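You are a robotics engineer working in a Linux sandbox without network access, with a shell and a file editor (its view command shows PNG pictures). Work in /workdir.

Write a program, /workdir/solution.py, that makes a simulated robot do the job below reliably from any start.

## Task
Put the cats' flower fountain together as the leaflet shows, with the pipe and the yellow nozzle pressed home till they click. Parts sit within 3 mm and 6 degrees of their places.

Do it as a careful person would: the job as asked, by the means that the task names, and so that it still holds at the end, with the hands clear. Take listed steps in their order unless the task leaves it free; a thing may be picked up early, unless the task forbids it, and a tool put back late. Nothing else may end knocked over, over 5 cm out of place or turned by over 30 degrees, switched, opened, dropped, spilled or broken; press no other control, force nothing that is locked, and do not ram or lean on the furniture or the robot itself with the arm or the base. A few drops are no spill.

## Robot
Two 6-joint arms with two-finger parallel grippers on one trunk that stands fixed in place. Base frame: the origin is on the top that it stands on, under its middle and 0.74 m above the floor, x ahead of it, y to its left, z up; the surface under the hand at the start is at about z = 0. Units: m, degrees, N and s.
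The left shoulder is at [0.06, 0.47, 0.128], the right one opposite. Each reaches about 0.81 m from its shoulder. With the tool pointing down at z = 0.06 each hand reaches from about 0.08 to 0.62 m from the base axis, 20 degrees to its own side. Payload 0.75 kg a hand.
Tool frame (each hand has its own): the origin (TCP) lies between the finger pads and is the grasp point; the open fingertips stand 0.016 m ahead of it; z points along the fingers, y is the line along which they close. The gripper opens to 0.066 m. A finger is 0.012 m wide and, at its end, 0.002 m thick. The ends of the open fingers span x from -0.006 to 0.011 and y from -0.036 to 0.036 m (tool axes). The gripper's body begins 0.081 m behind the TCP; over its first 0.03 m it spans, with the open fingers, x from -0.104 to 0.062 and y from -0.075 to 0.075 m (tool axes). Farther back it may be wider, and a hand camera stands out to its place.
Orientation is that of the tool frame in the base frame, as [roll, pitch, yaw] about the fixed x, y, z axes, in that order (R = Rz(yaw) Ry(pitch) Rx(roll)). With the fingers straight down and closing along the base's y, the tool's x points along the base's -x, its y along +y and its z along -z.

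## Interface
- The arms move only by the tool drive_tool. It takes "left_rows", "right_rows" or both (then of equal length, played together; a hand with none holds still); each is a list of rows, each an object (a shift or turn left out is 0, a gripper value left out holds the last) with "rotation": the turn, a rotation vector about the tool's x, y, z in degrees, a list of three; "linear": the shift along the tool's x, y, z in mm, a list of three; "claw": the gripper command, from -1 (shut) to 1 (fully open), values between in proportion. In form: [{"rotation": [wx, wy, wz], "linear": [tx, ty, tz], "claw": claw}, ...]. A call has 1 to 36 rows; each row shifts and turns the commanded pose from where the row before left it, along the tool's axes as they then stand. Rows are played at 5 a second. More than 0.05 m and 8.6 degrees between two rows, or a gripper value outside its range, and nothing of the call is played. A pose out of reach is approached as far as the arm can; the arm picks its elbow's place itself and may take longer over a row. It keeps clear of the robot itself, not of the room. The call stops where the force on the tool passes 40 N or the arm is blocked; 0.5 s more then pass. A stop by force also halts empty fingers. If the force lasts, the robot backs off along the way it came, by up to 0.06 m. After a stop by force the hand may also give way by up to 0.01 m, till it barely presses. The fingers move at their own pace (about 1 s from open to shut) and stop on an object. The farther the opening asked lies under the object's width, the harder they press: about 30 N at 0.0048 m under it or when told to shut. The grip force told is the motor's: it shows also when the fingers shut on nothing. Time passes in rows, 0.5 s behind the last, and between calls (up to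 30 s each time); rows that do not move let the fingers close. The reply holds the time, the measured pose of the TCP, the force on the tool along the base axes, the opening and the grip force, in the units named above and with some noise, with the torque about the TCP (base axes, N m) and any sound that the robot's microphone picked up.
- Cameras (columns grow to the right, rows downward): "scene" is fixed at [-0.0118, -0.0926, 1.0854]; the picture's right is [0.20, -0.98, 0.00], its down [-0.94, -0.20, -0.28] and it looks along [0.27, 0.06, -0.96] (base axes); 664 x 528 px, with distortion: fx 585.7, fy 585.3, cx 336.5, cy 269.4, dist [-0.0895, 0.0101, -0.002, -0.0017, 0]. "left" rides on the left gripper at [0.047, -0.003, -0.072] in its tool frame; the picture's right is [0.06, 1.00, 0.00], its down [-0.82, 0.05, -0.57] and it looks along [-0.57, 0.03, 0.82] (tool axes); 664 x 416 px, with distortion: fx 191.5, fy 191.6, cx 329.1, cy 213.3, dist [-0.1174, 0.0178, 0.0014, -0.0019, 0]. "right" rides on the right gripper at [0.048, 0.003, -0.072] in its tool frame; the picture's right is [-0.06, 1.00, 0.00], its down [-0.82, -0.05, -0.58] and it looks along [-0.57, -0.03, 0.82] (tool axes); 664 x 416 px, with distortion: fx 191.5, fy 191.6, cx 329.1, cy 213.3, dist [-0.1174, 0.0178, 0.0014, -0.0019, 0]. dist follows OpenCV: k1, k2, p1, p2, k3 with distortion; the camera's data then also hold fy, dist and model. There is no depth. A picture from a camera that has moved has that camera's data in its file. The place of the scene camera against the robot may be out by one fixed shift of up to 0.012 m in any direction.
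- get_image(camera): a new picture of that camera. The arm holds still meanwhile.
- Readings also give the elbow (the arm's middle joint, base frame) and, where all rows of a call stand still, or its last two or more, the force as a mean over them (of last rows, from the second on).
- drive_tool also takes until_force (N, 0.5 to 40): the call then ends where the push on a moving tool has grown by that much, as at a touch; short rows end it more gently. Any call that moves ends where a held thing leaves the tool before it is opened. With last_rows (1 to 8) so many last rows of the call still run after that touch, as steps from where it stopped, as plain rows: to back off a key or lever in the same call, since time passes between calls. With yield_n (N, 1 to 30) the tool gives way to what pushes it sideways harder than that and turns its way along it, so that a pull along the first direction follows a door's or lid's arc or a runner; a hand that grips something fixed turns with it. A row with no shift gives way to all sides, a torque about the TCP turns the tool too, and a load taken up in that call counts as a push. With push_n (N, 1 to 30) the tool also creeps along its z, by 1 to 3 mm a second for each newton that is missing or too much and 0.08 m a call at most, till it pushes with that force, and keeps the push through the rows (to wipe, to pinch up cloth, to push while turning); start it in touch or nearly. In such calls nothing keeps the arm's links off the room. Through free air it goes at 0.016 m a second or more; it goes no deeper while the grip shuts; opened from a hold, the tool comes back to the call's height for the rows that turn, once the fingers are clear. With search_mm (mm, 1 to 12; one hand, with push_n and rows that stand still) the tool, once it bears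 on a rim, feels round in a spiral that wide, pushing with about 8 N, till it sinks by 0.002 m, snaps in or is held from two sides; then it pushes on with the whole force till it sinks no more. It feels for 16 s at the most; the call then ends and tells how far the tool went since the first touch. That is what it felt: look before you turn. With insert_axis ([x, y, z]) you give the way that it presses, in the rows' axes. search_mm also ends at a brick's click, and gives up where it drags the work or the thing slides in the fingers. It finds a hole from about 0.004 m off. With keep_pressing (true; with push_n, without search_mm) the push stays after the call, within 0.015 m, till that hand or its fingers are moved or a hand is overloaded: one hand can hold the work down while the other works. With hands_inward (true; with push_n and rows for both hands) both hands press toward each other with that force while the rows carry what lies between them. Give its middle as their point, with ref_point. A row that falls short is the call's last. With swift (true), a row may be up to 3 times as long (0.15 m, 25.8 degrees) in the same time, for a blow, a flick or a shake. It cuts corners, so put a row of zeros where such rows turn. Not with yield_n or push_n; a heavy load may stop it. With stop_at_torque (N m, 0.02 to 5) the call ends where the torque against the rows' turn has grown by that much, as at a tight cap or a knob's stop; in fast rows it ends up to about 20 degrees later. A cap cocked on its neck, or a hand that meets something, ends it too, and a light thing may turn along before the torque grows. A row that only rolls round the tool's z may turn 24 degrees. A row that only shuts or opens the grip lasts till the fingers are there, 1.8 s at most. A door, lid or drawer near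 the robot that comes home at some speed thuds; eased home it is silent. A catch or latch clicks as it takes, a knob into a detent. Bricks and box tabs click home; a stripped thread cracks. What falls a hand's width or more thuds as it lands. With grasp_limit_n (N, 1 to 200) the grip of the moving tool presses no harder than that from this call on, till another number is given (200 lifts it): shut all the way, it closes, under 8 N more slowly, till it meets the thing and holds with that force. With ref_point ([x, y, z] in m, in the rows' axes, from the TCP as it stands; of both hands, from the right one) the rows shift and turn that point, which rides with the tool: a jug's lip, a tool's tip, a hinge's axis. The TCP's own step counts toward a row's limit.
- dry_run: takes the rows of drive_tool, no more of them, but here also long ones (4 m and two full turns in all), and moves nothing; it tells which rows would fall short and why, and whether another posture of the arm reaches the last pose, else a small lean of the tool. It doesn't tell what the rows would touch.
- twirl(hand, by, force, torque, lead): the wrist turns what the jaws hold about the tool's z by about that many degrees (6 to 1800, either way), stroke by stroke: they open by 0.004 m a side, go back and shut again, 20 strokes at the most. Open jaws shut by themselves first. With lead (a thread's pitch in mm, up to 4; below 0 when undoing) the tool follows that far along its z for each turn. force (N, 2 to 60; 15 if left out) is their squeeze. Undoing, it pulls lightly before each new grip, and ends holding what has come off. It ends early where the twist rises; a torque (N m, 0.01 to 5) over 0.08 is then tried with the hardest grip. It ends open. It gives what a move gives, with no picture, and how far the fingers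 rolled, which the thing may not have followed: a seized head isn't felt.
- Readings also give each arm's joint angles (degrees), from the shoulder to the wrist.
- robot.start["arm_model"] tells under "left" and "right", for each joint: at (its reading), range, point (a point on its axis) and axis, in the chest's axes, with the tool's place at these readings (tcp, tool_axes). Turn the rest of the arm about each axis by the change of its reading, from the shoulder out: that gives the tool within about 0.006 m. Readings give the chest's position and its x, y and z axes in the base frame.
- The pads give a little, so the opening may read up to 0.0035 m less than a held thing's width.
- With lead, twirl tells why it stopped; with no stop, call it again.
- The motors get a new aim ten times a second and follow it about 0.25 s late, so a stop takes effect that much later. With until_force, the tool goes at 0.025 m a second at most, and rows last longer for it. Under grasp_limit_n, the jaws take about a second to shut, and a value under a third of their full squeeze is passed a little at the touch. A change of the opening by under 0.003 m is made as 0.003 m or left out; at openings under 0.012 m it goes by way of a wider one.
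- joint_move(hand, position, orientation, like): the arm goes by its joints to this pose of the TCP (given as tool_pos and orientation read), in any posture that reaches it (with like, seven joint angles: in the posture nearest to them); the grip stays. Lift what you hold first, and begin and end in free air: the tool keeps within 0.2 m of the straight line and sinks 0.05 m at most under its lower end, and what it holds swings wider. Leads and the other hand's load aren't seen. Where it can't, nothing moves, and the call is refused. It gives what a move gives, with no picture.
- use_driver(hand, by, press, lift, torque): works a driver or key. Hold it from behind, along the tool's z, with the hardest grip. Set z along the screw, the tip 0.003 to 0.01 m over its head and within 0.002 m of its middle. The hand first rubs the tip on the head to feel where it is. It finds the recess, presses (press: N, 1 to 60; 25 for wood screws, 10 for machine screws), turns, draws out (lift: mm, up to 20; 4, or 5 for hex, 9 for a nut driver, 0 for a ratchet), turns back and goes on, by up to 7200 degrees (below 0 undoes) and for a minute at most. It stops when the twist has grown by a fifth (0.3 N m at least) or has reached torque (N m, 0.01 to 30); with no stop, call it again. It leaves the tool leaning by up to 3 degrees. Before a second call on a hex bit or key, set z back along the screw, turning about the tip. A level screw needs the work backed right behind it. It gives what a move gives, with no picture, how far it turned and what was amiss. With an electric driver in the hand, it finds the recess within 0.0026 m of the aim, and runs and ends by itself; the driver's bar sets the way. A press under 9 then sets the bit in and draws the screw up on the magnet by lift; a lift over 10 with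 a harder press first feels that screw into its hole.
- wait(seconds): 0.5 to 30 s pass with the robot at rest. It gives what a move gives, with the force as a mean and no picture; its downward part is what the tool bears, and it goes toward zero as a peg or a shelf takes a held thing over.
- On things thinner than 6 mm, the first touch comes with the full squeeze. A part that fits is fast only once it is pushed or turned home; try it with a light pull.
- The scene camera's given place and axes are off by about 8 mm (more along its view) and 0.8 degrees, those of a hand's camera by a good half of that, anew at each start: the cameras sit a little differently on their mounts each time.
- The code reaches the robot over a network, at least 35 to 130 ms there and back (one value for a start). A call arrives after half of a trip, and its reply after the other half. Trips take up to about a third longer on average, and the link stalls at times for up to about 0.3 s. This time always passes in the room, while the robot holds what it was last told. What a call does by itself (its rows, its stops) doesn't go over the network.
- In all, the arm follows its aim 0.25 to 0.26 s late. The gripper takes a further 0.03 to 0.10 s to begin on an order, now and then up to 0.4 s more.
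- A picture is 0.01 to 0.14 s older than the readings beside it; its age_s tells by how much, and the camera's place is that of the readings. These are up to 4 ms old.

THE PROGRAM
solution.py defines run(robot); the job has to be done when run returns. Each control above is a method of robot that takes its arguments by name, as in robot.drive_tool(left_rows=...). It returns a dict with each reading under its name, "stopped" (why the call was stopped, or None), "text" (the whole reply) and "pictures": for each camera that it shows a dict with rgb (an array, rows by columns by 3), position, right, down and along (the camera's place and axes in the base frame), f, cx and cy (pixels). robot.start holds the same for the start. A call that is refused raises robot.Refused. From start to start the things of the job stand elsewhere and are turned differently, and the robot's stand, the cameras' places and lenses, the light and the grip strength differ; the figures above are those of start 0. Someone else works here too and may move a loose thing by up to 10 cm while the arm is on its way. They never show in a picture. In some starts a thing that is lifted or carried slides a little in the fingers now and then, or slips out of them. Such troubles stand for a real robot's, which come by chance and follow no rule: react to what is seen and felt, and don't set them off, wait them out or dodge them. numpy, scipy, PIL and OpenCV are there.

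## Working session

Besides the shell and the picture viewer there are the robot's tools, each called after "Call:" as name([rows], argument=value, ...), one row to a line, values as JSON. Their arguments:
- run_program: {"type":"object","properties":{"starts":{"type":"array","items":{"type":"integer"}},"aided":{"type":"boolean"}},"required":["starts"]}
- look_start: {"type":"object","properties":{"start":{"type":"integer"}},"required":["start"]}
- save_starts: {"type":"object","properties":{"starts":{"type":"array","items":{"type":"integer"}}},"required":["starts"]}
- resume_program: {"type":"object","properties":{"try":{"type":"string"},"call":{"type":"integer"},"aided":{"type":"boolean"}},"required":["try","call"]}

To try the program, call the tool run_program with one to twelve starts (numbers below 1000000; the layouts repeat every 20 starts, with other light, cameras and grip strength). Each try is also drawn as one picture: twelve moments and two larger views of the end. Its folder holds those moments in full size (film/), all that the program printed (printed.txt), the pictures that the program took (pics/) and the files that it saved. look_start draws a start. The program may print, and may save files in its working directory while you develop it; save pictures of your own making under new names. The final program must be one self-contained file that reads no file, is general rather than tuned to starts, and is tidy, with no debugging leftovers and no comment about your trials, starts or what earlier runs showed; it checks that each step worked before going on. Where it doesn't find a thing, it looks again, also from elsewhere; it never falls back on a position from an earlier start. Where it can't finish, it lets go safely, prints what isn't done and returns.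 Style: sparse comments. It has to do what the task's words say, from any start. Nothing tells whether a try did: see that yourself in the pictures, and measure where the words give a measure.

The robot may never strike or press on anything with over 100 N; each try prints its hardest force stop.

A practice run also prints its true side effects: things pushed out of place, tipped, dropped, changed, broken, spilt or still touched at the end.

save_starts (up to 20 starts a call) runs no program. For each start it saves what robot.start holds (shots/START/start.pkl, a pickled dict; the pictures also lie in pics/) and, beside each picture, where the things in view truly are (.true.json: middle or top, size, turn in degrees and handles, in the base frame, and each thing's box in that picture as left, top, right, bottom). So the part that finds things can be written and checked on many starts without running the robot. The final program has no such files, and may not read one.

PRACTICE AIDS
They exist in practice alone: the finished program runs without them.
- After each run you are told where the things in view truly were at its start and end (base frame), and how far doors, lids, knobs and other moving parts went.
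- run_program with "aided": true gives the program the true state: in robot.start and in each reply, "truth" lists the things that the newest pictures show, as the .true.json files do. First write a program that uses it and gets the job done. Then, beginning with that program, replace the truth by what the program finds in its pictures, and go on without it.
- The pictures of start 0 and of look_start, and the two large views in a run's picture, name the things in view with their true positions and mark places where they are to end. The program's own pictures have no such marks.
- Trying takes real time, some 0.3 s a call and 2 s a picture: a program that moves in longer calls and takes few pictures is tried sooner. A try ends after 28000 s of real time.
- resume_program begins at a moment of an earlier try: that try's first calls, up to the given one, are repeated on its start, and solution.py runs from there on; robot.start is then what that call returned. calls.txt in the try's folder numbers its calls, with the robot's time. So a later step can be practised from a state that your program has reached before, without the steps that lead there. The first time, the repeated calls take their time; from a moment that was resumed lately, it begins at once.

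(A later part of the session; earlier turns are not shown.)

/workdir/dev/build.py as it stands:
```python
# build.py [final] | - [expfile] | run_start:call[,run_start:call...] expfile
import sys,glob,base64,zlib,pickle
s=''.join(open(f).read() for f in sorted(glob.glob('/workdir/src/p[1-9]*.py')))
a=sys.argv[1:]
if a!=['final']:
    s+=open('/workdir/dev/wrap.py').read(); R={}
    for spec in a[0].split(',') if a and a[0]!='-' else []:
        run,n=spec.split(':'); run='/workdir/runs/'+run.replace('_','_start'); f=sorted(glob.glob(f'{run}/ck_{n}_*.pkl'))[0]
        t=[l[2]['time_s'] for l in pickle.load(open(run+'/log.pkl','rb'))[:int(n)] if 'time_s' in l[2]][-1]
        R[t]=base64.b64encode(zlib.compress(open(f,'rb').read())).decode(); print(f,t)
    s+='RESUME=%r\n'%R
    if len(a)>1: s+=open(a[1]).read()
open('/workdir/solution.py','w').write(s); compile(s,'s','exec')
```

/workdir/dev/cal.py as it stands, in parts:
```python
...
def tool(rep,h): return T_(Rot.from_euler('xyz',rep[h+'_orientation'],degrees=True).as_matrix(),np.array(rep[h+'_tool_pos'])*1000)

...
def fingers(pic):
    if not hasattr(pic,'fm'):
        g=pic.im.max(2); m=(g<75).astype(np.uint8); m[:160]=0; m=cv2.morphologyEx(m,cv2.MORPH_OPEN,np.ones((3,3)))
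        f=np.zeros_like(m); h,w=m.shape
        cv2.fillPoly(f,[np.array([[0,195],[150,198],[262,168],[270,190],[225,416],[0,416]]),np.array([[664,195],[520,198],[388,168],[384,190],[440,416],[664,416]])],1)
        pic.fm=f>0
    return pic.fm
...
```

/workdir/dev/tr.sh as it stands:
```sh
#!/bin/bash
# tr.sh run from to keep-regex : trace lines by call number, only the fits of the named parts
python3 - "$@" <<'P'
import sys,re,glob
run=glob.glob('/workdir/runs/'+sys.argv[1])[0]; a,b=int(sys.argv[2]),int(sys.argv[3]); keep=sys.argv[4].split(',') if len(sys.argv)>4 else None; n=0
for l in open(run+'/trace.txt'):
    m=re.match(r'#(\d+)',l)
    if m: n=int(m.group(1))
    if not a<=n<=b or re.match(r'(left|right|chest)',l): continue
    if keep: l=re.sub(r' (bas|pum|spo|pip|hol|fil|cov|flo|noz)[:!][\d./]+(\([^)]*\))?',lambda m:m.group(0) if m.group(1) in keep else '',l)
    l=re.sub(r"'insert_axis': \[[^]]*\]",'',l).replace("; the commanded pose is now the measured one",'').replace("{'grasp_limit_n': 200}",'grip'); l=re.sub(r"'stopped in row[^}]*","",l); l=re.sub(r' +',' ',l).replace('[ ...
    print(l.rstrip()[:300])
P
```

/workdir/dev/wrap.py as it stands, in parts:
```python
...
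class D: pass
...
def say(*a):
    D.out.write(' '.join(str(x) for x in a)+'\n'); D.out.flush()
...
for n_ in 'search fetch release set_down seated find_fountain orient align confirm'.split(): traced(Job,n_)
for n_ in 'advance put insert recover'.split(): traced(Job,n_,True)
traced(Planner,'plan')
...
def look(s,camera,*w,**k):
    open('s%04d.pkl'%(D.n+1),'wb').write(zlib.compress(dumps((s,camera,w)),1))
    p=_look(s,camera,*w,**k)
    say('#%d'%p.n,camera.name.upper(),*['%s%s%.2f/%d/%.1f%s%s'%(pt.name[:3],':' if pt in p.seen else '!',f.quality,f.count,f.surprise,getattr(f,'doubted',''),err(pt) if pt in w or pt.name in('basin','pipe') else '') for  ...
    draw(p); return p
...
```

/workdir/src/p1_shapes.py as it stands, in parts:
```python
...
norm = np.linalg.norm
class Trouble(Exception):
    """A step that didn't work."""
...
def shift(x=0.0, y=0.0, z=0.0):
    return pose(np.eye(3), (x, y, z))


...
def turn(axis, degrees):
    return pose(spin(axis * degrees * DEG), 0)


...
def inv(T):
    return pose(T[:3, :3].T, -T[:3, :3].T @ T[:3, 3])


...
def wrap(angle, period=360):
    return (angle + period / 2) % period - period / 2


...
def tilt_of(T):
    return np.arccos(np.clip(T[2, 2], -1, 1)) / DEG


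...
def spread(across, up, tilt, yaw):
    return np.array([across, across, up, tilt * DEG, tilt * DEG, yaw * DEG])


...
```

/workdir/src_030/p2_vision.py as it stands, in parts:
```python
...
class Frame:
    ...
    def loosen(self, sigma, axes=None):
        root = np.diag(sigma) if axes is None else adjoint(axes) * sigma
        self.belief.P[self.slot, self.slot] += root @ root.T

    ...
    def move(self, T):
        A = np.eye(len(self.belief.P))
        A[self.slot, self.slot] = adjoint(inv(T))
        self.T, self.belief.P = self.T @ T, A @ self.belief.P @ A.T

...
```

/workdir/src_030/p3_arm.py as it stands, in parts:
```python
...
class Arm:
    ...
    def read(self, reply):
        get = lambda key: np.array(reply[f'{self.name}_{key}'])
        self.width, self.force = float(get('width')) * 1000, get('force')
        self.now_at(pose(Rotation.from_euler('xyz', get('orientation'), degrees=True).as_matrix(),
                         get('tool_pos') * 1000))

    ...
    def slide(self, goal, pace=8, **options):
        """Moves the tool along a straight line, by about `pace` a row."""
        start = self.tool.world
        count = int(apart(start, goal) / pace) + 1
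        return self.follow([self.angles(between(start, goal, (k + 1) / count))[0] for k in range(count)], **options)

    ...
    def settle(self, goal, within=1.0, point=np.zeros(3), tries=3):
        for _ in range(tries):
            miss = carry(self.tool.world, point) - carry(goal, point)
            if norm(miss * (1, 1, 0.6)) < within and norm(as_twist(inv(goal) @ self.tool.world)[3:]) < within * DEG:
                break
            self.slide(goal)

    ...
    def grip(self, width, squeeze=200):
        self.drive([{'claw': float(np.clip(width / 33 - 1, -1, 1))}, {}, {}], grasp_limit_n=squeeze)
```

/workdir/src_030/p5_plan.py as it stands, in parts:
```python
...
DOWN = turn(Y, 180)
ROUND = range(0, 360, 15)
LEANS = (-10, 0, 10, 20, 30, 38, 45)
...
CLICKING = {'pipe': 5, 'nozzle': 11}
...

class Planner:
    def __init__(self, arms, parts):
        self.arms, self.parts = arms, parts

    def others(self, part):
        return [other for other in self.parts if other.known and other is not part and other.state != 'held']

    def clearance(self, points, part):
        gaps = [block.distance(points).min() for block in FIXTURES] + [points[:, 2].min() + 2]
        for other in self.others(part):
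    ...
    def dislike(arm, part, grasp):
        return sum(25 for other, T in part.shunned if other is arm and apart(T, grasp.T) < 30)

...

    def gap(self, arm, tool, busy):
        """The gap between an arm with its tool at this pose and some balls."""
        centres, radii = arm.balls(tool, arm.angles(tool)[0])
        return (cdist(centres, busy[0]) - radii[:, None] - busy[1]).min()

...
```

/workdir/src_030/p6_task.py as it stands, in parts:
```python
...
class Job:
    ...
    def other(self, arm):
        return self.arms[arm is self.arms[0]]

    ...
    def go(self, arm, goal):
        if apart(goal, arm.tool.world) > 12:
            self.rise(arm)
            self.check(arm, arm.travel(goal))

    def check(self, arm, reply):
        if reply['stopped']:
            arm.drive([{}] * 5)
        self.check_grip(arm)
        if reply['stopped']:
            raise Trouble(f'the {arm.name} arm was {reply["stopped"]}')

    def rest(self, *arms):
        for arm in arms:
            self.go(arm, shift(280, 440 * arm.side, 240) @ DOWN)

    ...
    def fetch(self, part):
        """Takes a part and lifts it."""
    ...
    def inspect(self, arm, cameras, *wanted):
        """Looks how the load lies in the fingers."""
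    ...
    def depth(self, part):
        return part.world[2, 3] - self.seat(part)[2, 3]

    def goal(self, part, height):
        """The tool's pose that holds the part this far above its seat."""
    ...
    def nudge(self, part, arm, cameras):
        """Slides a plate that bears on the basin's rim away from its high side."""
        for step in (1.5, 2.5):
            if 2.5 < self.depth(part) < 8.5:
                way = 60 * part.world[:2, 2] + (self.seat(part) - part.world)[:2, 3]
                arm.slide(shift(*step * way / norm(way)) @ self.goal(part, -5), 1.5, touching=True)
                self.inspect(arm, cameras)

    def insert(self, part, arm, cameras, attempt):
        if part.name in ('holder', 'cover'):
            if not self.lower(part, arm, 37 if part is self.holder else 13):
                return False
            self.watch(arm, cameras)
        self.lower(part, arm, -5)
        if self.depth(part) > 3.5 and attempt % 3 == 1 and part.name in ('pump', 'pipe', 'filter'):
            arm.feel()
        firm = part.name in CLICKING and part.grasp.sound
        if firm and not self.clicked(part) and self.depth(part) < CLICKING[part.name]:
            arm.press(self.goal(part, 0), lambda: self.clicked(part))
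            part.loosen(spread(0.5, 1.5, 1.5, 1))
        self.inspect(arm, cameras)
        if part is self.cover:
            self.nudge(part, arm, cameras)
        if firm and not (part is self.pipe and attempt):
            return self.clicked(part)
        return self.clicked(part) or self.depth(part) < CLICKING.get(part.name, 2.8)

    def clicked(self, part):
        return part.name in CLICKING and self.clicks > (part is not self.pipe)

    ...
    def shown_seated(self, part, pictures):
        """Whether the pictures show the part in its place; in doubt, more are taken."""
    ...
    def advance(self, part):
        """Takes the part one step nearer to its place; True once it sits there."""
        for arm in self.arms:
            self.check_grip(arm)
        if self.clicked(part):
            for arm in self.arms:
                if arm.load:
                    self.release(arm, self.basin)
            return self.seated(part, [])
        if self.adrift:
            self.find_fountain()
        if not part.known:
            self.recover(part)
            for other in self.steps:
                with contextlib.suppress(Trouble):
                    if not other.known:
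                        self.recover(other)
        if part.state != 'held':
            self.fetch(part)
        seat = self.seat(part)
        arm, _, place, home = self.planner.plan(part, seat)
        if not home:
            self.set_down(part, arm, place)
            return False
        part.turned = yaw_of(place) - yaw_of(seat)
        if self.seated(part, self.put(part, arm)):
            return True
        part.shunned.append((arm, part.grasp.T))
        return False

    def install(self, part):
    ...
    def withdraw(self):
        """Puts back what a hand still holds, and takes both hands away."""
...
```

```bash
cd /workdir; cp -r src src_031; python3 - <<'E'
p='src/p5_plan.py'; s=open(p).read()
s=s.replace('''class Planner:
''','''class Touch:
    """A way to stand on a part's top with the lowest edge of the shut fingers."""

    opening, cost = 0, 0

    def __init__(self, part, yaw, lean):
        self.pad = np.array([3.3 + np.clip(lean / 2.5, -4.9, 4.9), 0, 16])
        self.T = shift(*2 * part.shape.middle) @ turn(Z, yaw) @ turn(Y, -lean) @ DOWN @ shift(*-self.pad)


class Planner:
''')
s=s.replace('''    def gap(self, arm, tool, busy):
''','''    def presser(self, part):
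        """An arm and a touch with which to press on a part."""
        picks = {(arm, touch): self.cost(arm, part, touch, part.world) + self.dislike(arm, part, touch)
                 for arm in self.arms for touch in (Touch(part, yaw, lean) for yaw in ROUND for lean in LEANS)}
        if min(picks.values()) == np.inf:
            raise Trouble(f'no hand can press on the {part.name}')
        return min(picks, key=picks.get)

    def gap(self, arm, tool, busy):
''')
open(p,'w').write(s)
p='src/p6_task.py'; s=open(p).read()
old=s[s.index("        firm = part.name in CLICKING"):s.index("    def clicked(self")]
new='''        firm, wedged = part.name in CLICKING and part.grasp.sound, False
        if firm and not self.clicked(part) and self.depth(part) < CLICKING[part.name]:
            arm.press(self.goal(part, 0), lambda: self.clicked(part))
            wedged = self.depth(part) < 5
            # It may have slid up in the fingers.
            part.move(shift(z=max(0, (0 if self.clicked(part) else 2.5) - self.depth(part))))
            part.loosen(spread(0.5, 1.5, 1.5, 1))
        self.inspect(arm, cameras)
        if part is self.cover:
            self.nudge(part, arm, cameras)
        return wedged or self.clicked(part) or not firm and self.depth(part) < CLICKING.get(part.name, 2.8)

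    def wedged(self, part):
        """Whether a part that clicks stands so far in that pulling it would lift the pump."""
        T = inv(self.seat(part)) @ part.world
        return part.name in CLICKING and part.state != 'held' and norm(T[:2, 3]) < 6 and T[2, 3] < 6 and tilt_of(T) < 12

    def push(self, part):
        """Presses a part home with the shut fingers on its top."""
        arm, touch = self.planner.presser(part)
        part.shunned.append((arm, touch.T))
        self.rest(self.other(arm))
        self.go(arm, shift(z=45) @ part.world @ touch.T)
        if not self.eyes.look(arm.camera, part, self.basin).seen:
            self.adrift = True
            raise Trouble('the basin is not where it was')
        for height in (25, 12):
            self.check(arm, arm.slide(shift(z=height) @ part.world @ touch.T))
            self.eyes.look(arm.camera, part)
        arm.grip(0)
        arm.settle(shift(z=4) @ part.world @ touch.T, 1, touch.pad, 4)
        arm.slide(shift(z=-1) @ part.world @ touch.T, 1.5, touching=True)
        arm.press(part.world @ touch.T, lambda: self.clicked(part))
        arm.slide(shift(z=30) @ arm.tool.world, 6)
        arm.grip(40)
        part.loosen(spread(0.5, 2.5, 1.5, 1))
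        picture = self.eyes.look(arm.camera, part)
        if not self.clicked(part):
            self.shown_seated(part, [picture])

'''
s=s.replace(old,new)
s=s.replace('''        if part.state != 'held':
            self.fetch(part)
        seat = self.seat(part)
''','''        if self.wedged(part):
            self.push(part)
            return False
        if part.state != 'held':
            self.fetch(part)
        seat = self.seat(part)
''')
open(p,'w').write(s)
p='dev/wrap.py'; s=open(p).read()
s=s.replace("for n_ in 'advance put insert recover'.split()","for n_ in 'advance put insert recover push'.split()")
open(p,'w').write(s)
E
cat > dev/x_weak.py <<'E'
# the held press gives up early, so that the fingertip push has to finish
_press=Arm.press
def press(s,start,enough,most=32):
    if s.load:
        _press(s,start,enough,D.rng.uniform(4,15)); say('== WEAK PRESS',enough())
    else: _press(s,start,enough,most)
Arm.press=press
_insert2=Job.insert
def insert(s,part,arm,cameras,attempt):
    ok=_insert2(s,part,arm,cameras,attempt)
    return ok or part.name=='nozzle' and s.depth(part)<7.5
Job.insert=insert
_wedged=Job.wedged
Job.wedged=lambda s,part:_wedged(s,part) or part.name=='nozzle' and part.state=='put' and s.depth(part)<8.5
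E
cat > dev/x_install.py <<'E'
def resumed(job,part,*a):
    job.install(part); job.withdraw()
E
grep -n "== advance nozzle\|== insert nozzle" runs/031_start203/trace.txt | head -3; ls runs/031_start203/ck_4[789]* runs/031_start203/ck_50*; python3 dev/build.py 031_203:489 dev/x_install.py
```

```text
673:== advance nozzle call 474
711:== insert nozzle left [left,right] 0 call 503
738:== insert nozzle left [left,right] 1 call 524
runs/031_start203/ck_474_advance.pkl
runs/031_start203/ck_489_put.pkl
runs/031_start203/ck_503_insert.pkl
runs/031_start203/ck_50_insert.pkl
/workdir/runs/031_start203/ck_489_put.pkl 824.3
```

Call:
resume_program(try="031_start203", call=489, aided=true)

```text
start 203: the program ran to its end; ended at 908 s after 56 calls; force stops 0; side effects: none; picture: runs/032_start203/film.png
truly, at the start (base frame, m): fountain basin middle [0.314, -0.039, 0.043], turned -6.0 degrees; fountain pump middle [0.276, 0.359, 0.026], turned -91.0 degrees; intake sponge middle [0.275, 0.292, 0.02], turned -91.0 degrees; filter holder middle [0.393, -0.375, 0.019], turned -92.0 degrees; carbon filter middle [0.262, -0.302, 0.017], turned -2.0 degrees; carbon filter middle [0.258, -0.438, 0.017], turned -2.0 degrees; fountain cover middle [0.409, 0.293, 0.019], turned -91.0 degrees; fountain flower middle [0.279, 0.165, 0.014], turned -91.0 degrees; riser pipe middle [0.275, 0.232, 0.054], turned -91.0 degrees; yellow nozzle middle [0.379, 0.154, 0.014], turned -91.0 degrees; flower fountain tray middle [0.36, 0.266, 0.013], turned -91.0 degrees; flower fountain leaflet middle [0.626, -0.057, 0.133], turned -90.0 degrees; green shorts middle [0.365, 0.562, 0.036], its own corners (two of the hem, then the upper outer ends) [[0.404, 0.61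, 0.005], [0.294, 0.59, 0.005], [0.277, 0.613, 0.03], [0.407, 0.653, 0.009]], the middle of its top edge [0.279, 0.57, 0.049], 19% lying open; clothes basket middle [0.355, 0.56, 0.043], turned -90.0 degrees; flower fountain tray middle [0.348, -0.373, 0.008], turned -92.0 degrees
truly, at the end (base frame, m): fountain basin middle [0.315, -0.041, 0.043], turned -6.0 degrees; filter holder middle [0.315, -0.041, 0.068], turned -6.0 degrees; carbon filter middle [0.26, -0.035, 0.07], turned -6.0 degrees; fountain cover middle [0.315, -0.042, 0.093], turned 174.0 degrees; fountain flower middle [0.315, -0.042, 0.116], turned 114.0 degrees; yellow nozzle middle [0.315, -0.042, 0.135], turned -72.0 degrees; green shorts middle [0.365, 0.562, 0.036], its own corners (two of the hem, then the upper outer ends) [[0.404, 0.61, 0.005], [0.294, 0.59, 0.005], [0.277, 0.613, 0.03], [0.407, 0.653, 0.009]], the middle of its top edge [0.279, 0.57, 0.049], 19% lying open; clothes basket middle [0.355, 0.56, 0.043], turned -90.0 degrees; flower fountain tray middle [0.348, -0.373, 0.008], turned -92.0 degrees; flower fountain tray middle [0.36, 0.266, 0.013], turned -91.0 degrees
calls 545 t 908.3 cpu 6
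```

```bash
cd /workdir; bash dev/tr.sh 032_start203 503 560 noz,pip | cut -c1-170; ls runs/031_start{195,196,197,198,199,202,205,209,212}/ck_*advance* | sed 's/.*start//' | tr '\n' ' ' | head -c 100; for r in 195 197 198 199 205 212; do echo $r $(grep -E "== put (pipe|nozzle)" runs/031_start$r/trace.txt | awk '{print $3,$4,$6}'); done
```

```text
#503 t843.2 l 5 [313.0 -49.1 154.5] F [5.4 -11.2 1.6] w21.1
#504 t844.8 l 5 [312.9 -49.5 153.8] F [5.5 -12.7 4.8] w21.1
#505 t846.8 l 7 [312.9 -50.6 152.4] F [3.8 -7.6 9.3] w21.1
#506 t848.1 l 4 [310.8 -46.2 151.8] F [-3.4 5.7 4.6] w21.1
#507 t849.5 l 4 [311.4 -47.5 151.6] F [-3.1 6.4 6.9] w21.1
#508 t850.9 l 4 [311.4 -48.0 151.4] F [-3.2 5.1 11.8] w21.1
#509 t852.3 l 4 [311.6 -49.0 150.8] F [-2.4 4.6 14.2] w21.1
#510 t853.7 l 4 [312.2 -49.5 150.3] F [1.1 -4.8 20.0] w21.1
#511 t855.1 l 4 [312.1 -49.4 150.0] F [0.6 0.7 20.7] w21.1
#512 t856.5 l 4 [312.3 -49.4 147.0] F [-0.8 0.5 21.3] w21.1
#513 t857.9 l 4 [312.0 -49.7 144.0] F [0.6 -3.5 28.0] w21.1
#514 t859.3 l 4 [312.3 -50.2 143.8] F [-2.2 2.6 31.3] w21.1
#515 t860.7 l 4 [312.4 -50.3 143.8] F [1.6 -1.9 35.9] w21.1
#516 t862.1 l 4 [312.3 -50.4 144.6] F [-0.7 1.3 0.4] w21.1
#517 LEFT noz:0.95/19/0.5(12.0 -0.1 -0.0 y0.0 t1/2)
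#518 RIGHT
== insert -> True
== release left basin call 518
#519 t864.0 l 4 [312.2 -50.5 144.7] F [-1.6 2.6 -2.2] w21.1
#520 t865.3 l 3 grip [312.8 -50.3 144.8] F [0.4 0.6 -0.4] w35.9
#521 t867.5 l 8 [313.1 -51.1 173.5] F [0.2 -0.9 -5.1] w35.9
#522 LEFT noz:0.93/45/1.3(12.4 -0.4 0.1 y0.0 t1/1)
#523 t869.0 l 3 [313.7 -51.5 182.5] F [-4.1 10.3 -4.0] w35.9
#524 LEFT noz:0.96/45/1.0(12.4 -0.3 0.1 y0.0 t2/1)
== seated nozzle [pic,pic] call 524
== seated -> False
== advance -> False
== advance nozzle call 524
== push nozzle call 524
#525 t875.0 l 20 [268.3 442.1 238.2] F [0.5 -0.9 1.1] w35.9
#526 t879.6 r 20 [313.1 -36.4 203.1] F [-7.9 -12.5 -6.2] w41.0
#527 RIGHT noz:0.98/46/1.7(12.4 -0.3 0.2 y0.0 t0/1)
#528 t881.4 r 5 [310.2 -39.0 181.6] F [7.9 14.2 2.3] w41.0
#529 RIGHT noz:0.98/46/1.7(12.4 -0.3 0.3 y0.0 t2/1)
#530 t883.0 r 4 [311.6 -39.9 172.3] F [7.3 13.3 2.3] w41.0
#531 RIGHT noz:0.98/46/1.5(12.4 -0.3 0.3 y0.0 t3/1)
#532 t884.8 r 3 grip [311.6 -40.1 172.5] F [5.6 9.4 1.2] w0.0
#533 t886.2 r 4 [312.0 -39.9 165.2] F [6.4 13.2 3.1] w0.0
#534 t888.0 r 6 [311.4 -39.9 162.6] F [6.8 11.2 3.9] w0.0
#535 t889.4 r 4 [310.5 -41.2 162.5] F [-1.6 -1.4 4.4] w0.0
#536 t890.8 r 4 [311.1 -42.5 162.5] F [-1.1 -1.1 7.4] w0.0
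#537 t892.2 r 4 [311.0 -42.0 162.2] F [-4.1 -7.3 7.3] w0.0
#538 t893.6 r 4 [311.0 -41.0 162.2] F [-1.5 -1.1 12.7] w0.0
#539 t895.0 r 4 [311.8 -39.8 161.5] F [2.8 5.5 18.7] w0.0
#540 t896.4 r 4 [311.4 -40.7 160.1] F [2.1 4.0 19.5] w0.0 HEARD snap
#541 t897.8 r 4 [311.5 -40.3 160.5] F [1.9 4.6 -0.3] w0.0
#542 t900.0 r 8 [311.4 -39.7 190.7] F [-4.5 -7.8 -4.3] w0.0
#543 t901.7 r 3 grip [311.8 -40.0 194.1] F [-4.9 -9.9 -4.5] w40.0
#544 RIGHT noz:0.97/37/1.2(12.7 0.7 0.5 y0.0 t4/4)
== advance -> False
== advance nozzle call 544
== seated nozzle [] call 544
== seated -> True
== advance -> True
#545 t908.3 r 28 [261.9 -436.1 241.1] F [3.8 1.4 1.5] w40.0
195/ck_107_advance.pkl 195/ck_132_advance.pkl 195/ck_168_advance.pkl 195/ck_195_advance.pkl 195/ck_2195 pipe left 249 nozzle left 549
197 pipe left 161 nozzle left 448
198 pipe right 171 nozzle left 467
199 pipe left 113 nozzle left 394
205 pipe left 157 nozzle left 468
212 pipe left 108 nozzle left 411
```

```bash
cd /workdir; python3 dev/build.py - dev/x_weak.py
```

```text
(no output)
```

Call:
run_program(starts=[220,221,222,224,226,227,229,231,233,235,237,238], aided=true)

```text
start 220: the program ran to its end; ended at 866 s after 528 calls; force stops 0; side effects: none; picture: runs/033_start220/film.png
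truly, at the start (base frame, m): fountain basin middle [0.378, -0.045, 0.043], turned 136.0 degrees; fountain pump middle [0.248, 0.338, 0.026], turned -88.0 degrees; intake sponge middle [0.25, 0.271, 0.02], turned -88.0 degrees; filter holder middle [0.392, -0.378, 0.019], turned -96.0 degrees; carbon filter middle [0.268, -0.295, 0.017], turned -6.0 degrees; carbon filter middle [0.253, -0.431, 0.017], turned -6.0 degrees; fountain cover middle [0.383, 0.279, 0.019], turned -88.0 degrees; fountain flower middle [0.26, 0.144, 0.014], turned -88.0 degrees; riser pipe middle [0.252, 0.211, 0.054], turned -88.0 degrees; yellow nozzle middle [0.36, 0.138, 0.014], turned -88.0 degrees; flower fountain tray middle [0.336, 0.249, 0.013], turned -88.0 degrees; flower fountain leaflet middle [0.623, -0.028, 0.133], turned -90.0 degrees; green shorts middle [0.365, 0.562, 0.036], its own corners (two of the hem, then the upper outer ends) [[0.404, 0.61, 0.005], [0.294, 0.59, 0.005], [0.277, 0.613, 0.03], [0.407, 0.653, 0.009]], the middle of its top edge [0.279, 0.57, 0.049], 19% lying open; clothes basket middle [0.355, 0.56, 0.043], turned -90.0 degrees; flower fountain tray middle [0.348, -0.373, 0.008], turned -96.0 degrees
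truly, at the end (base frame, m): fountain basin middle [0.378, -0.045, 0.043], turned 136.0 degrees; carbon filter middle [0.419, -0.082, 0.07], turned -43.0 degrees; carbon filter middle [0.337, -0.006, 0.07], turned -43.0 degrees; fountain cover middle [0.378, -0.044, 0.093], turned -44.0 degrees; fountain flower middle [0.378, -0.044, 0.116], turned 16.0 degrees; yellow nozzle middle [0.377, -0.045, 0.136], turned -16.0 degrees; flower fountain tray middle [0.348, -0.373, 0.008], turned -96.0 degrees; green shorts middle [0.365, 0.562, 0.036], its own corners (two of the hem, then the upper outer ends) [[0.404, 0.61, 0.005], [0.294, 0.59, 0.005], [0.277, 0.613, 0.03], [0.407, 0.653, 0.009]], the middle of its top edge [0.279, 0.57, 0.049], 19% lying open; clothes basket middle [0.355, 0.56, 0.043], turned -90.0 degrees; flower fountain tray middle [0.336, 0.249, 0.013], turned -88.0 degrees
Trouble with the pump: the pump is not where it was.
The fountain is put together.
calls 528 t 865.4 cpu 113

start 221: the program ran to its end; ended at 747 s after 464 calls; force stops 0; side effects: none; picture: runs/033_start221/film.png
truly, at the start (base frame, m): fountain basin middle [0.28, -0.03, 0.043], turned -154.0 degrees; fountain pump middle [0.259, 0.357, 0.026], turned -90.0 degrees; intake sponge middle [0.259, 0.29, 0.02], turned -90.0 degrees; filter holder middle [0.391, -0.375, 0.019], turned -83.0 degrees; carbon filter middle [0.25, -0.325, 0.017], turned 7.0 degrees; carbon filter middle [0.268, -0.46, 0.017], turned 7.0 degrees; fountain cover middle [0.392, 0.292, 0.019], turned -90.0 degrees; fountain flower middle [0.263, 0.162, 0.014], turned -90.0 degrees; riser pipe middle [0.258, 0.23, 0.054], turned -90.0 degrees; yellow nozzle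 middle [0.363, 0.152, 0.014], turned -90.0 degrees; flower fountain tray middle [0.344, 0.264, 0.013], turned -90.0 degrees; flower fountain leaflet middle [0.614, 0.025, 0.133], turned -93.0 degrees; flower fountain tray middle [0.346, -0.381, 0.008], turned -83.0 degrees; green shorts middle [0.364, 0.562, 0.036], its own corners (two of the hem, then the upper outer ends) [[0.404, 0.61, 0.005], [0.294, 0.591, 0.005], [0.277, 0.613, 0.03], [0.407, 0.653, 0.009]], the middle of its top edge [0.279, 0.57, 0.049], 19% lying open; clothes basket middle [0.355, 0.56, 0.043], turned -90.0 degrees
truly, at the end (base frame, m): fountain basin middle [0.28, -0.03, 0.043], turned -154.0 degrees; filter holder middle [0.28, -0.03, 0.068], turned 26.0 degrees; carbon filter middle [0.331, -0.005, 0.07], turned -154.0 degrees; carbon filter middle [0.229, -0.055, 0.07], turned 26.0 degrees; fountain cover middle [0.28, -0.029, 0.093], turned -154.0 degrees; fountain flower middle [0.28, -0.029, 0.116], turned -34.0 degrees; yellow nozzle middle [0.28, -0.031, 0.136], turned -108.0 degrees; flower fountain tray middle [0.346, -0.381, 0.008], turned -83.0 degrees; green shorts middle [0.364, 0.562, 0.036], its own corners (two of the hem, then the upper outer ends) [[0.404, 0.61, 0.005], [0.294, 0.591, 0.005], [0.277, 0.613, 0.03], [0.407, 0.653, 0.009]], the middle of its top edge [0.279, 0.57, 0.049], 19% lying open; clothes basket middle [0.355, 0.56, 0.043], turned -90.0 degrees; flower fountain tray middle [0.344, 0.264, 0.013], turned -90.0 degrees
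The fountain is put together.
calls 464 t 746.7 cpu 90

start 222: the program ran to its end; ended at 833 s after 527 calls; force stops 0; side effects: none; picture: runs/033_start222/film.png
truly, at the start (base frame, m): fountain basin middle [0.356, -0.048, 0.043], turned -6.0 degrees; fountain pump middle [0.227, 0.331, 0.026], turned -78.0 degrees; intake sponge middle [0.241, 0.266, 0.02], turned -78.0 degrees; filter holder middle [0.407, -0.38, 0.019], turned -91.0 degrees; carbon filter middle [0.276, -0.309, 0.017], turned -1.0 degrees; carbon filter middle [0.272, -0.445, 0.017], turned -1.0 degrees; fountain cover middle [0.37, 0.297, 0.019], turned -78.0 degrees; fountain flower middle [0.272, 0.143, 0.014], turned -78.0 degrees; riser pipe middle [0.253, 0.207, 0.054], turned -78.0 degrees; yellow nozzle middle [0.372, 0.154, 0.014], turned -78.0 degrees; flower fountain tray middle [0.329, 0.259, 0.013], turned -78.0 degrees; flower fountain leaflet middle [0.625, -0.04, 0.133], turned -90.0 degrees; flower fountain tray middle [0.362, -0.379, 0.008], turned -91.0 degrees
truly, at the end (base frame, m): fountain basin middle [0.356, -0.048, 0.043], turned -6.0 degrees; filter holder middle [0.357, -0.047, 0.068], turned -6.0 degrees; carbon filter middle [0.301, -0.042, 0.07], turned -6.0 degrees; fountain cover middle [0.356, -0.047, 0.093], turned 174.0 degrees; fountain flower middle [0.357, -0.047, 0.116], turned -66.0 degrees; yellow nozzle middle [0.358, -0.048, 0.136], turned -38.0 degrees; green shorts middle [0.365, 0.562, 0.036], its own corners (two of the hem, then the upper outer ends) [[0.404, 0.61, 0.005], [0.294, 0.59, 0.005], [0.277, 0.613, 0.03], [0.407, 0.653, 0.009]], the middle of its top edge [0.279, 0.57, 0.049], 19% lying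 open; clothes basket middle [0.355, 0.56, 0.043], turned -90.0 degrees; flower fountain tray middle [0.362, -0.379, 0.008], turned -91.0 degrees; flower fountain tray middle [0.329, 0.259, 0.013], turned -78.0 degrees
Trouble with the cover: the cover has slipped out of the fingers.
The fountain is put together.
calls 527 t 832.8 cpu 105

start 224: the program ran to its end; ended at 1160 s after 635 calls; force stops 0; side effects: none; picture: runs/033_start224/film.png
truly, at the start (base frame, m): fountain basin middle [0.324, -0.11, 0.043], turned 88.0 degrees; fountain pump middle [0.263, 0.293, 0.026], turned -91.0 degrees; intake sponge middle [0.262, 0.226, 0.02], turned -91.0 degrees; filter holder middle [0.41, -0.386, 0.019], turned -89.0 degrees; carbon filter middle [0.275, -0.321, 0.017], turned 1.0 degrees; carbon filter middle [0.279, -0.457, 0.017], turned 1.0 degrees; fountain cover middle [0.395, 0.226, 0.019], turned -91.0 degrees; fountain flower middle [0.265, 0.099, 0.014], turned -91.0 degrees; riser pipe middle [0.261, 0.166, 0.054], turned -91.0 degrees; yellow nozzle middle [0.365, 0.087, 0.014], turned -91.0 degrees; flower fountain tray middle [0.346, 0.199, 0.013], turned -91.0 degrees; flower fountain tray middle [0.365, -0.387, 0.008], turned -89.0 degrees; flower fountain leaflet middle [0.625, -0.09, 0.133], turned -90.0 degrees; green shorts middle [0.365, 0.512, 0.036], its own corners (two of the hem, then the upper outer ends) [[0.404, 0.56, 0.005], [0.294, 0.54, 0.005], [0.277, 0.563, 0.03], [0.407, 0.603, 0.009]], the middle of its top edge [0.279, 0.52, 0.049], 19% lying open; clothes basket middle [0.355, 0.51, 0.043], turned -90.0 degrees
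truly, at the end (base frame, m): fountain basin middle [0.325, -0.11, 0.043], turned 88.0 degrees; carbon filter middle [0.327, -0.053, 0.07], turned 88.0 degrees; carbon filter middle [0.322, -0.166, 0.07], turned 88.0 degrees; fountain cover middle [0.324, -0.11, 0.093], turned -92.0 degrees; fountain flower middle [0.324, -0.11, 0.116], turned -153.0 degrees; yellow nozzle middle [0.325, -0.11, 0.135], turned -9.0 degrees; green shorts middle [0.365, 0.512, 0.036], its own corners (two of the hem, then the upper outer ends) [[0.404, 0.56, 0.005], [0.294, 0.54, 0.005], [0.277, 0.563, 0.03], [0.407, 0.603, 0.009]], the middle of its top edge [0.279, 0.52, 0.049], 19% lying open; clothes basket middle [0.355, 0.51, 0.043], turned -90.0 degrees; flower fountain tray middle [0.365, -0.387, 0.008], turned -89.0 degrees; flower fountain tray middle [0.347, 0.199, 0.013], turned -91.0 degrees
Trouble with the pump: the pump has slipped out of the fingers.
Trouble with the pump: the left arm was stopped in row 11 (left hand): the held thing left the tool; the commanded pose is now the measured one.
Trouble with the holder: the holder is not where it was.
The fountain is put together.
calls 635 t 1159.5 cpu 228

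start 226: the program ran to its end; ended at 771 s after 481 calls; force stops 0; side effects: none; picture: runs/033_start226/film.png
truly, at the start (base frame, m): fountain basin middle [0.288, 0.061, 0.043], turned -99.0 degrees; fountain pump middle [0.265, 0.463, 0.026], turned -91.0 degrees; intake sponge middle [0.263, 0.396, 0.02], turned -91.0 degrees; filter holder middle [0.396, -0.271, 0.019], turned -86.0 degrees; carbon filter middle [0.258, -0.212, 0.017], turned 4.0 degrees; carbon filter middle [0.267, -0.348, 0.017], turned 4.0 degrees; fountain cover middle [0.396, 0.396, 0.019], turned -91.0 degrees; fountain flower middle [0.265, 0.269, 0.014], turned -91.0 degrees; riser pipe middle [0.262, 0.336, 0.054], turned -91.0 degrees; yellow nozzle middle [0.365, 0.257, 0.014], turned -91.0 degrees; flower fountain tray middle [0.347, 0.369, 0.013], turned -91.0 degrees; flower fountain tray middle [0.351, -0.274, 0.008], turned -86.0 degrees; green shorts middle [0.364, 0.662, 0.036], its own corners (two of the hem, then the upper outer ends) [[0.404, 0.71, 0.005], [0.294, 0.691, 0.005], [0.277, 0.713, 0.03], [0.407, 0.753, 0.009]], the middle of its top edge [0.279, 0.67, 0.049], 19% lying open; clothes basket middle [0.355, 0.66, 0.043], turned -90.0 degrees
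truly, at the end (base frame, m): fountain basin middle [0.289, 0.063, 0.043], turned -99.0 degrees; filter holder middle [0.288, 0.062, 0.068], turned -98.0 degrees; carbon filter middle [0.297, 0.117, 0.07], turned 82.0 degrees; fountain cover middle [0.288, 0.062, 0.093], turned -99.0 degrees; fountain flower middle [0.289, 0.062, 0.116], turned -39.0 degrees; yellow nozzle middle [0.288, 0.062, 0.135], turned -153.0 degrees; flower fountain tray middle [0.347, 0.369, 0.013], turned -91.0 degrees; flower fountain tray middle [0.351, -0.274, 0.008], turned -86.0 degrees; green shorts middle [0.364, 0.662, 0.036], its own corners (two of the hem, then the upper outer ends) [[0.404, 0.71, 0.005], [0.294, 0.691, 0.005], [0.277, 0.713, 0.03], [0.407, 0.753, 0.009]], the middle of its top edge [0.279, 0.67, 0.049], 19% lying open; clothes basket middle [0.355, 0.66, 0.043], turned -90.0 degrees
The fountain is put together.
calls 481 t 771.2 cpu 95

start 227: the program ran to its end; ended at 755 s after 479 calls; force stops 0; side effects: none; picture: runs/033_start227/film.png
truly, at the start (base frame, m): fountain basin middle [0.331, 0.057, 0.043], turned -98.0 degrees; fountain pump middle [0.226, 0.439, 0.026], turned -91.0 degrees; intake sponge middle [0.224, 0.372, 0.02], turned -91.0 degrees; filter holder middle [0.35, -0.269, 0.019], turned -87.0 degrees; carbon filter middle [0.214, -0.208, 0.017], turned 3.0 degrees; carbon filter middle [0.221, -0.344, 0.017], turned 3.0 degrees; fountain cover middle [0.357, 0.372, 0.019], turned -91.0 degrees; fountain flower middle [0.227, 0.245, 0.014], turned -91.0 degrees; riser pipe middle [0.223, 0.312, 0.054], turned -91.0 degrees; yellow nozzle middle [0.326, 0.233, 0.014], turned -91.0 degrees; flower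 fountain tray middle [0.306, -0.271, 0.008], turned -87.0 degrees; flower fountain tray middle [0.309, 0.345, 0.013], turned -91.0 degrees
truly, at the end (base frame, m): fountain basin middle [0.331, 0.057, 0.043], turned -98.0 degrees; filter holder middle [0.332, 0.058, 0.068], turned -99.0 degrees; carbon filter middle [0.34, 0.113, 0.07], turned 81.0 degrees; carbon filter middle [0.323, 0.002, 0.07], turned 81.0 degrees; fountain cover middle [0.331, 0.057, 0.093], turned -98.0 degrees; fountain flower middle [0.331, 0.056, 0.116], turned -38.0 degrees; yellow nozzle middle [0.331, 0.056, 0.136], turned -71.0 degrees; flower fountain tray middle [0.309, 0.345, 0.013], turned -91.0 degrees; flower fountain tray middle [0.306, -0.271, 0.008], turned -87.0 degrees; green shorts middle [0.314, 0.662, 0.036], its own corners (two of the hem, then the upper outer ends) [[0.354, 0.71, 0.005], [0.244, 0.691, 0.005], [0.227, 0.713, 0.03], [0.357, 0.753, 0.009]], the middle of its top edge [0.229, 0.67, 0.049], 19% lying open; clothes basket middle [0.305, 0.66, 0.043], turned -90.0 degrees
Trouble with the holder: the holder has slipped out of the fingers.
The fountain is put together.
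calls 479 t 754.5 cpu 95

start 229: the program did not end by itself; ended at 297 s after 156 calls; force stops 0; side effects: bloom pipe is still touched; picture: runs/033_start229/film.png
truly, at the start (base frame, m): fountain basin middle [0.292, -0.045, 0.043], turned 38.0 degrees; fountain pump middle [0.28, 0.367, 0.026], turned -94.0 degrees; intake sponge middle [0.275, 0.3, 0.02], turned -94.0 degrees; filter holder middle [0.398, -0.376, 0.019], turned -94.0 degrees; carbon filter middle [0.27, -0.3, 0.017], turned -4.0 degrees; carbon filter middle [0.26, -0.435, 0.017], turned -4.0 degrees; fountain cover middle [0.408, 0.295, 0.019], turned -94.0 degrees; fountain flower middle [0.273, 0.173, 0.014], turned -94.0 degrees; riser pipe middle [0.272, 0.24, 0.054], turned -94.0 degrees; yellow nozzle middle [0.372, 0.157, 0.014], turned -94.0 degrees; flower fountain tray middle [0.359, 0.27, 0.013], turned -94.0 degrees; flower fountain leaflet middle [0.625, -0.04, 0.133], turned -90.0 degrees; green shorts middle [0.365, 0.562, 0.036], its own corners (two of the hem, then the upper outer ends) [[0.404, 0.61, 0.005], [0.294, 0.59, 0.005], [0.277, 0.613, 0.03], [0.407, 0.653, 0.009]], the middle of its top edge [0.279, 0.57, 0.049], 19% lying open; clothes basket middle [0.355, 0.56, 0.043], turned -90.0 degrees; flower fountain tray middle [0.353, -0.373, 0.008], turned -94.0 degrees
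truly, at the end (base frame, m): fountain basin middle [0.292, -0.045, 0.043], turned 38.0 degrees; fountain pump middle [0.297, -0.04, 0.027], turned 38.0 degrees; intake sponge middle [0.328, -0.017, 0.021], turned 38.0 degrees; filter holder middle [0.398, -0.376, 0.019], turned -94.0 degrees; carbon filter middle [0.27, -0.3, 0.017], turned -4.0 degrees; carbon filter middle [0.26, -0.435, 0.017], turned -4.0 degrees; fountain cover middle [0.409, 0.295, 0.019], turned -94.0 degrees; fountain flower middle [0.273, 0.173, 0.014], turned -94.0 degrees; riser pipe middle [0.274, 0.241, 0.17], turned -94.0 degrees; yellow nozzle middle [0.373, 0.157, 0.014], turned -94.0 degrees; flower fountain tray middle [0.359, 0.27, 0.013], turned -94.0 degrees; flower fountain tray middle [0.353, -0.373, 0.008], turned -94.0 degrees; clothes basket middle [0.355, 0.56, 0.043], turned -90.0 degrees; green shorts middle [0.365, 0.562, 0.036], its own corners (two of the hem, then the upper outer ends) [[0.404, 0.61, 0.005], [0.294, 0.59, 0.005], [0.277, 0.613, 0.03], [0.407, 0.653, 0.009]], the middle of its top edge [0.279, 0.57, 0.049], 19% lying open; flower fountain leaflet middle [0.625, -0.04, 0.133], turned -90.0 degrees
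Trouble with the pump: the pump is not where it was.

start 231: the program ran to its end; ended at 774 s after 486 calls; force stops 0; side effects: none; picture: runs/033_start231/film.png
truly, at the start (base frame, m): fountain basin middle [0.378, -0.119, 0.043], turned 95.0 degrees; fountain pump middle [0.247, 0.298, 0.026], turned -85.0 degrees; intake sponge middle [0.253, 0.231, 0.02], turned -85.0 degrees; filter holder middle [0.397, -0.393, 0.019], turned -90.0 degrees; carbon filter middle [0.264, -0.325, 0.017], turned 0.0 degrees; carbon filter middle [0.264, -0.461, 0.017], turned 0.0 degrees; fountain cover middle [0.385, 0.247, 0.019], turned -85.0 degrees; fountain flower middle [0.27, 0.105, 0.014], turned -85.0 degrees; riser pipe middle [0.259, 0.172, 0.054], turned -85.0 degrees; yellow nozzle middle [0.371, 0.105, 0.014], turned -85.0 degrees; flower fountain tray middle [0.34, 0.215, 0.013], turned -85.0 degrees; flower fountain leaflet middle [0.614, -0.14, 0.133], turned -90.0 degrees; flower fountain tray middle [0.352, -0.393, 0.008], turned -90.0 degrees; green shorts middle [0.365, 0.512, 0.036], its own corners (two of the hem, then the upper outer ends) [[0.404, 0.56, 0.005], [0.294, 0.54, 0.005], [0.277, 0.563, 0.03], [0.407, 0.603, 0.009]], the middle of its top edge [0.279, 0.52, 0.049], 19% lying open; clothes basket middle [0.355, 0.51, 0.043], turned -90.0 degrees
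truly, at the end (base frame, m): fountain basin middle [0.378, -0.119, 0.043], turned 95.0 degrees; filter holder middle [0.379, -0.119, 0.068], turned -85.0 degrees; carbon filter middle [0.375, -0.062, 0.07], turned 95.0 degrees; fountain cover middle [0.379, -0.119, 0.093], turned -85.0 degrees; fountain flower middle [0.379, -0.119, 0.116], turned -144.0 degrees; yellow nozzle middle [0.378, -0.119, 0.135], turned -25.0 degrees; green shorts middle [0.365, 0.512, 0.036], its own corners (two of the hem, then the upper outer ends) [[0.404, 0.56, 0.005], [0.294, 0.54, 0.005], [0.277, 0.563, 0.03], [0.407, 0.603, 0.009]], the middle of its top edge [0.279, 0.52, 0.049], 19% lying open; clothes basket middle [0.355, 0.51, 0.043], turned -90.0 degrees; flower fountain tray middle [0.352, -0.393, 0.008], turned -90.0 degrees; flower fountain tray middle [0.34, 0.215, 0.013], turned -85.0 degrees
The fountain is put together.
calls 486 t 773.7 cpu 98

start 233: the program ran to its end; ended at 861 s after 535 calls; force stops 0; side effects: none; picture: runs/033_start233/film.png
truly, at the start (base frame, m): fountain basin middle [0.346, -0.062, 0.043], turned 172.0 degrees; fountain pump middle [0.265, 0.303, 0.026], turned -92.0 degrees; intake sponge middle [0.263, 0.237, 0.02], turned -92.0 degrees; filter holder middle [0.395, -0.39, 0.019], turned -94.0 degrees; carbon filter middle [0.267, -0.313, 0.017], turned -4.0 degrees; carbon filter middle [0.258, -0.448, 0.017], turned -4.0 degrees; fountain cover middle [0.396, 0.234, 0.019], turned -92.0 degrees; fountain flower middle [0.262, 0.109, 0.014], turned -92.0 degrees; riser pipe middle [0.26, 0.177, 0.054], turned -92.0 degrees; yellow nozzle middle [0.362, 0.095, 0.014], turned -92.0 degrees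; flower fountain tray middle [0.346, 0.208, 0.013], turned -92.0 degrees; flower fountain leaflet middle [0.628, -0.084, 0.133], turned -90.0 degrees; flower fountain tray middle [0.35, -0.387, 0.008], turned -94.0 degrees; green shorts middle [0.365, 0.512, 0.036], its own corners (two of the hem, then the upper outer ends) [[0.404, 0.56, 0.005], [0.294, 0.54, 0.005], [0.277, 0.563, 0.03], [0.407, 0.603, 0.009]], the middle of its top edge [0.279, 0.52, 0.049], 19% lying open; clothes basket middle [0.355, 0.51, 0.043], turned -90.0 degrees
truly, at the end (base frame, m): fountain basin middle [0.346, -0.062, 0.043], turned 172.0 degrees; filter holder middle [0.347, -0.062, 0.068], turned -7.0 degrees; carbon filter middle [0.291, -0.056, 0.07], turned -7.0 degrees; fountain cover middle [0.347, -0.062, 0.093], turned -8.0 degrees; fountain flower middle [0.347, -0.062, 0.116], turned -8.0 degrees; yellow nozzle middle [0.347, -0.062, 0.135], turned -56.0 degrees; green shorts middle [0.365, 0.512, 0.036], its own corners (two of the hem, then the upper outer ends) [[0.404, 0.56, 0.005], [0.294, 0.54, 0.005], [0.277, 0.563, 0.03], [0.407, 0.603, 0.009]], the middle of its top edge [0.279, 0.52, 0.049], 19% lying open; clothes basket middle [0.355, 0.51, 0.043], turned -90.0 degrees; flower fountain tray middle [0.35, -0.387, 0.008], turned -94.0 degrees; flower fountain tray middle [0.346, 0.208, 0.013], turned -92.0 degrees
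The fountain is put together.
calls 535 t 861.3 cpu 104

start 235: the program ran to its end; ended at 890 s after 538 calls; force stops 0; side effects: none; picture: runs/033_start235/film.png
truly, at the start (base frame, m): fountain basin middle [0.37, -0.1, 0.043], turned 3.0 degrees; fountain pump middle [0.262, 0.274, 0.026], turned -90.0 degrees; intake sponge middle [0.262, 0.207, 0.02], turned -90.0 degrees; filter holder middle [0.394, -0.381, 0.019], turned -91.0 degrees; carbon filter middle [0.263, -0.31, 0.017], turned -1.0 degrees; carbon filter middle [0.26, -0.446, 0.017], turned -1.0 degrees; fountain cover middle [0.395, 0.21, 0.019], turned -90.0 degrees; fountain flower middle [0.267, 0.08, 0.014], turned -90.0 degrees; riser pipe middle [0.262, 0.147, 0.054], turned -90.0 degrees; yellow nozzle middle [0.367, 0.07, 0.014], turned -90.0 degrees; flower fountain tray middle [0.347, 0.182, 0.013], turned -90.0 degrees; flower fountain leaflet middle [0.619, -0.168, 0.133], turned -91.0 degrees; flower fountain tray middle [0.349, -0.38, 0.008], turned -91.0 degrees; green shorts middle [0.365, 0.462, 0.036], its own corners (two of the hem, then the upper outer ends) [[0.404, 0.51, 0.005], [0.294, 0.49, 0.005], [0.277, 0.513, 0.03], [0.407, 0.553, 0.009]], the middle of its top edge [0.279, 0.47, 0.049], 19% lying open; clothes basket middle [0.355, 0.46, 0.043], turned -90.0 degrees
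truly, at the end (base frame, m): fountain basin middle [0.37, -0.1, 0.043], turned 3.0 degrees; filter holder middle [0.37, -0.1, 0.068], turned 3.0 degrees; carbon filter middle [0.313, -0.102, 0.07], turned 3.0 degrees; fountain cover middle [0.369, -0.1, 0.093], turned -177.0 degrees; fountain flower middle [0.369, -0.1, 0.116], turned -116.0 degrees; yellow nozzle middle [0.37, -0.1, 0.135], turned -47.0 degrees; green shorts middle [0.365, 0.462, 0.036], its own corners (two of the hem, then the upper outer ends) [[0.404, 0.51, 0.005], [0.294, 0.49, 0.005], [0.277, 0.513, 0.03], [0.407, 0.553, 0.009]], the middle of its top edge [0.279, 0.47, 0.049], 19% lying open; clothes basket middle [0.355, 0.46, 0.043], turned -90.0 degrees; flower fountain tray middle [0.349, -0.38, 0.008], turned -91.0 degrees; flower fountain tray middle [0.347, 0.182, 0.013], turned -90.0 degrees
Trouble with the holder: the holder is not where it was.
The fountain is put together.
calls 538 t 890.4 cpu 115

start 237: the program ran to its end; ended at 824 s after 505 calls; force stops 0; side effects: none; picture: runs/033_start237/film.png
truly, at the start (base frame, m): fountain basin middle [0.403, -0.041, 0.043], turned 172.0 degrees; fountain pump middle [0.27, 0.307, 0.026], turned -90.0 degrees; intake sponge middle [0.27, 0.24, 0.02], turned -90.0 degrees; filter holder middle [0.392, -0.326, 0.019], turned -87.0 degrees; carbon filter middle [0.255, -0.266, 0.017], turned 3.0 degrees; carbon filter middle [0.263, -0.401, 0.017], turned 3.0 degrees; fountain cover middle [0.403, 0.243, 0.019], turned -90.0 degrees; fountain flower middle [0.275, 0.113, 0.014], turned -90.0 degrees; riser pipe middle [0.27, 0.18, 0.054], turned -90.0 degrees; yellow nozzle middle [0.375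, 0.103, 0.014], turned -90.0 degrees; flower fountain tray middle [0.355, 0.215, 0.013], turned -90.0 degrees; flower fountain leaflet middle [0.625, -0.09, 0.133], turned -90.0 degrees; flower fountain tray middle [0.347, -0.328, 0.008], turned -87.0 degrees; green shorts middle [0.365, 0.512, 0.036], its own corners (two of the hem, then the upper outer ends) [[0.404, 0.56, 0.005], [0.294, 0.54, 0.005], [0.277, 0.563, 0.03], [0.407, 0.603, 0.009]], the middle of its top edge [0.279, 0.52, 0.049], 19% lying open; clothes basket middle [0.355, 0.51, 0.043], turned -90.0 degrees
truly, at the end (base frame, m): fountain basin middle [0.403, -0.041, 0.043], turned 172.0 degrees; filter holder middle [0.403, -0.041, 0.068], turned -8.0 degrees; carbon filter middle [0.348, -0.033, 0.07], turned 172.0 degrees; fountain cover middle [0.404, -0.041, 0.093], turned -8.0 degrees; fountain flower middle [0.404, -0.04, 0.116], turned -8.0 degrees; yellow nozzle middle [0.403, -0.041, 0.136], turned 0.0 degrees; green shorts middle [0.365, 0.512, 0.036], its own corners (two of the hem, then the upper outer ends) [[0.404, 0.56, 0.005], [0.294, 0.54, 0.005], [0.277, 0.563, 0.03], [0.407, 0.603, 0.009]], the middle of its top edge [0.279, 0.52, 0.049], 19% lying open; clothes basket middle [0.355, 0.51, 0.043], turned -90.0 degrees; flower fountain tray middle [0.347, -0.328, 0.008], turned -87.0 degrees; flower fountain tray middle [0.355, 0.214, 0.013], turned -90.0 degrees
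The fountain is put together.
calls 505 t 823.9 cpu 102

start 238: the program ran to its end; ended at 844 s after 523 calls; force stops 0; side effects: none; picture: runs/033_start238/film.png
truly, at the start (base frame, m): fountain basin middle [0.367, -0.108, 0.043], turned -20.0 degrees; fountain pump middle [0.272, 0.282, 0.026], turned -92.0 degrees; intake sponge middle [0.269, 0.215, 0.02], turned -92.0 degrees; filter holder middle [0.391, -0.432, 0.019], turned -82.0 degrees; carbon filter middle [0.249, -0.383, 0.017], turned 8.0 degrees; carbon filter middle [0.268, -0.517, 0.017], turned 8.0 degrees; fountain cover middle [0.402, 0.213, 0.019], turned -92.0 degrees; fountain flower middle [0.268, 0.088, 0.014], turned -92.0 degrees; riser pipe middle [0.266, 0.155, 0.054], turned -92.0 degrees; yellow nozzle middle [0.368, 0.074, 0.014], turned -92.0 degrees; flower fountain tray middle [0.353, 0.187, 0.013], turned -92.0 degrees; flower fountain leaflet middle [0.625, -0.09, 0.133], turned -90.0 degrees; flower fountain tray middle [0.346, -0.438, 0.008], turned -82.0 degrees; green shorts middle [0.365, 0.512, 0.036], its own corners (two of the hem, then the upper outer ends) [[0.404, 0.56, 0.005], [0.294, 0.54, 0.005], [0.277, 0.563, 0.03], [0.407, 0.603, 0.009]], the middle of its top edge [0.279, 0.52, 0.049], 19% lying open; clothes basket middle [0.355, 0.51, 0.043], turned -90.0 degrees
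truly, at the end (base frame, m): fountain basin middle [0.367, -0.108, 0.043], turned -20.0 degrees; filter holder middle [0.367, -0.107, 0.068], turned -20.0 degrees; carbon filter middle [0.42, -0.126, 0.07], turned 160.0 degrees; carbon filter middle [0.314, -0.088, 0.07], turned -20.0 degrees; fountain cover middle [0.367, -0.107, 0.093], turned 160.0 degrees; fountain flower middle [0.367, -0.107, 0.116], turned -140.0 degrees; riser pipe middle [0.367, -0.107, 0.085], turned -95.0 degrees; yellow nozzle middle [0.367, -0.108, 0.135], turned -27.0 degrees; green shorts middle [0.365, 0.512, 0.036], its own corners (two of the hem, then the upper outer ends) [[0.404, 0.56, 0.005], [0.294, 0.54, 0.005], [0.277, 0.563, 0.03], [0.407, 0.603, 0.009]], the middle of its top edge [0.279, 0.52, 0.049], 19% lying open; clothes basket middle [0.355, 0.51, 0.043], turned -90.0 degrees; flower fountain tray middle [0.346, -0.438, 0.008], turned -82.0 degrees; flower fountain tray middle [0.353, 0.187, 0.013], turned -92.0 degrees
Trouble with the holder: the holder is not where it was.
The fountain is put together.
calls 523 t 843.6 cpu 107
```

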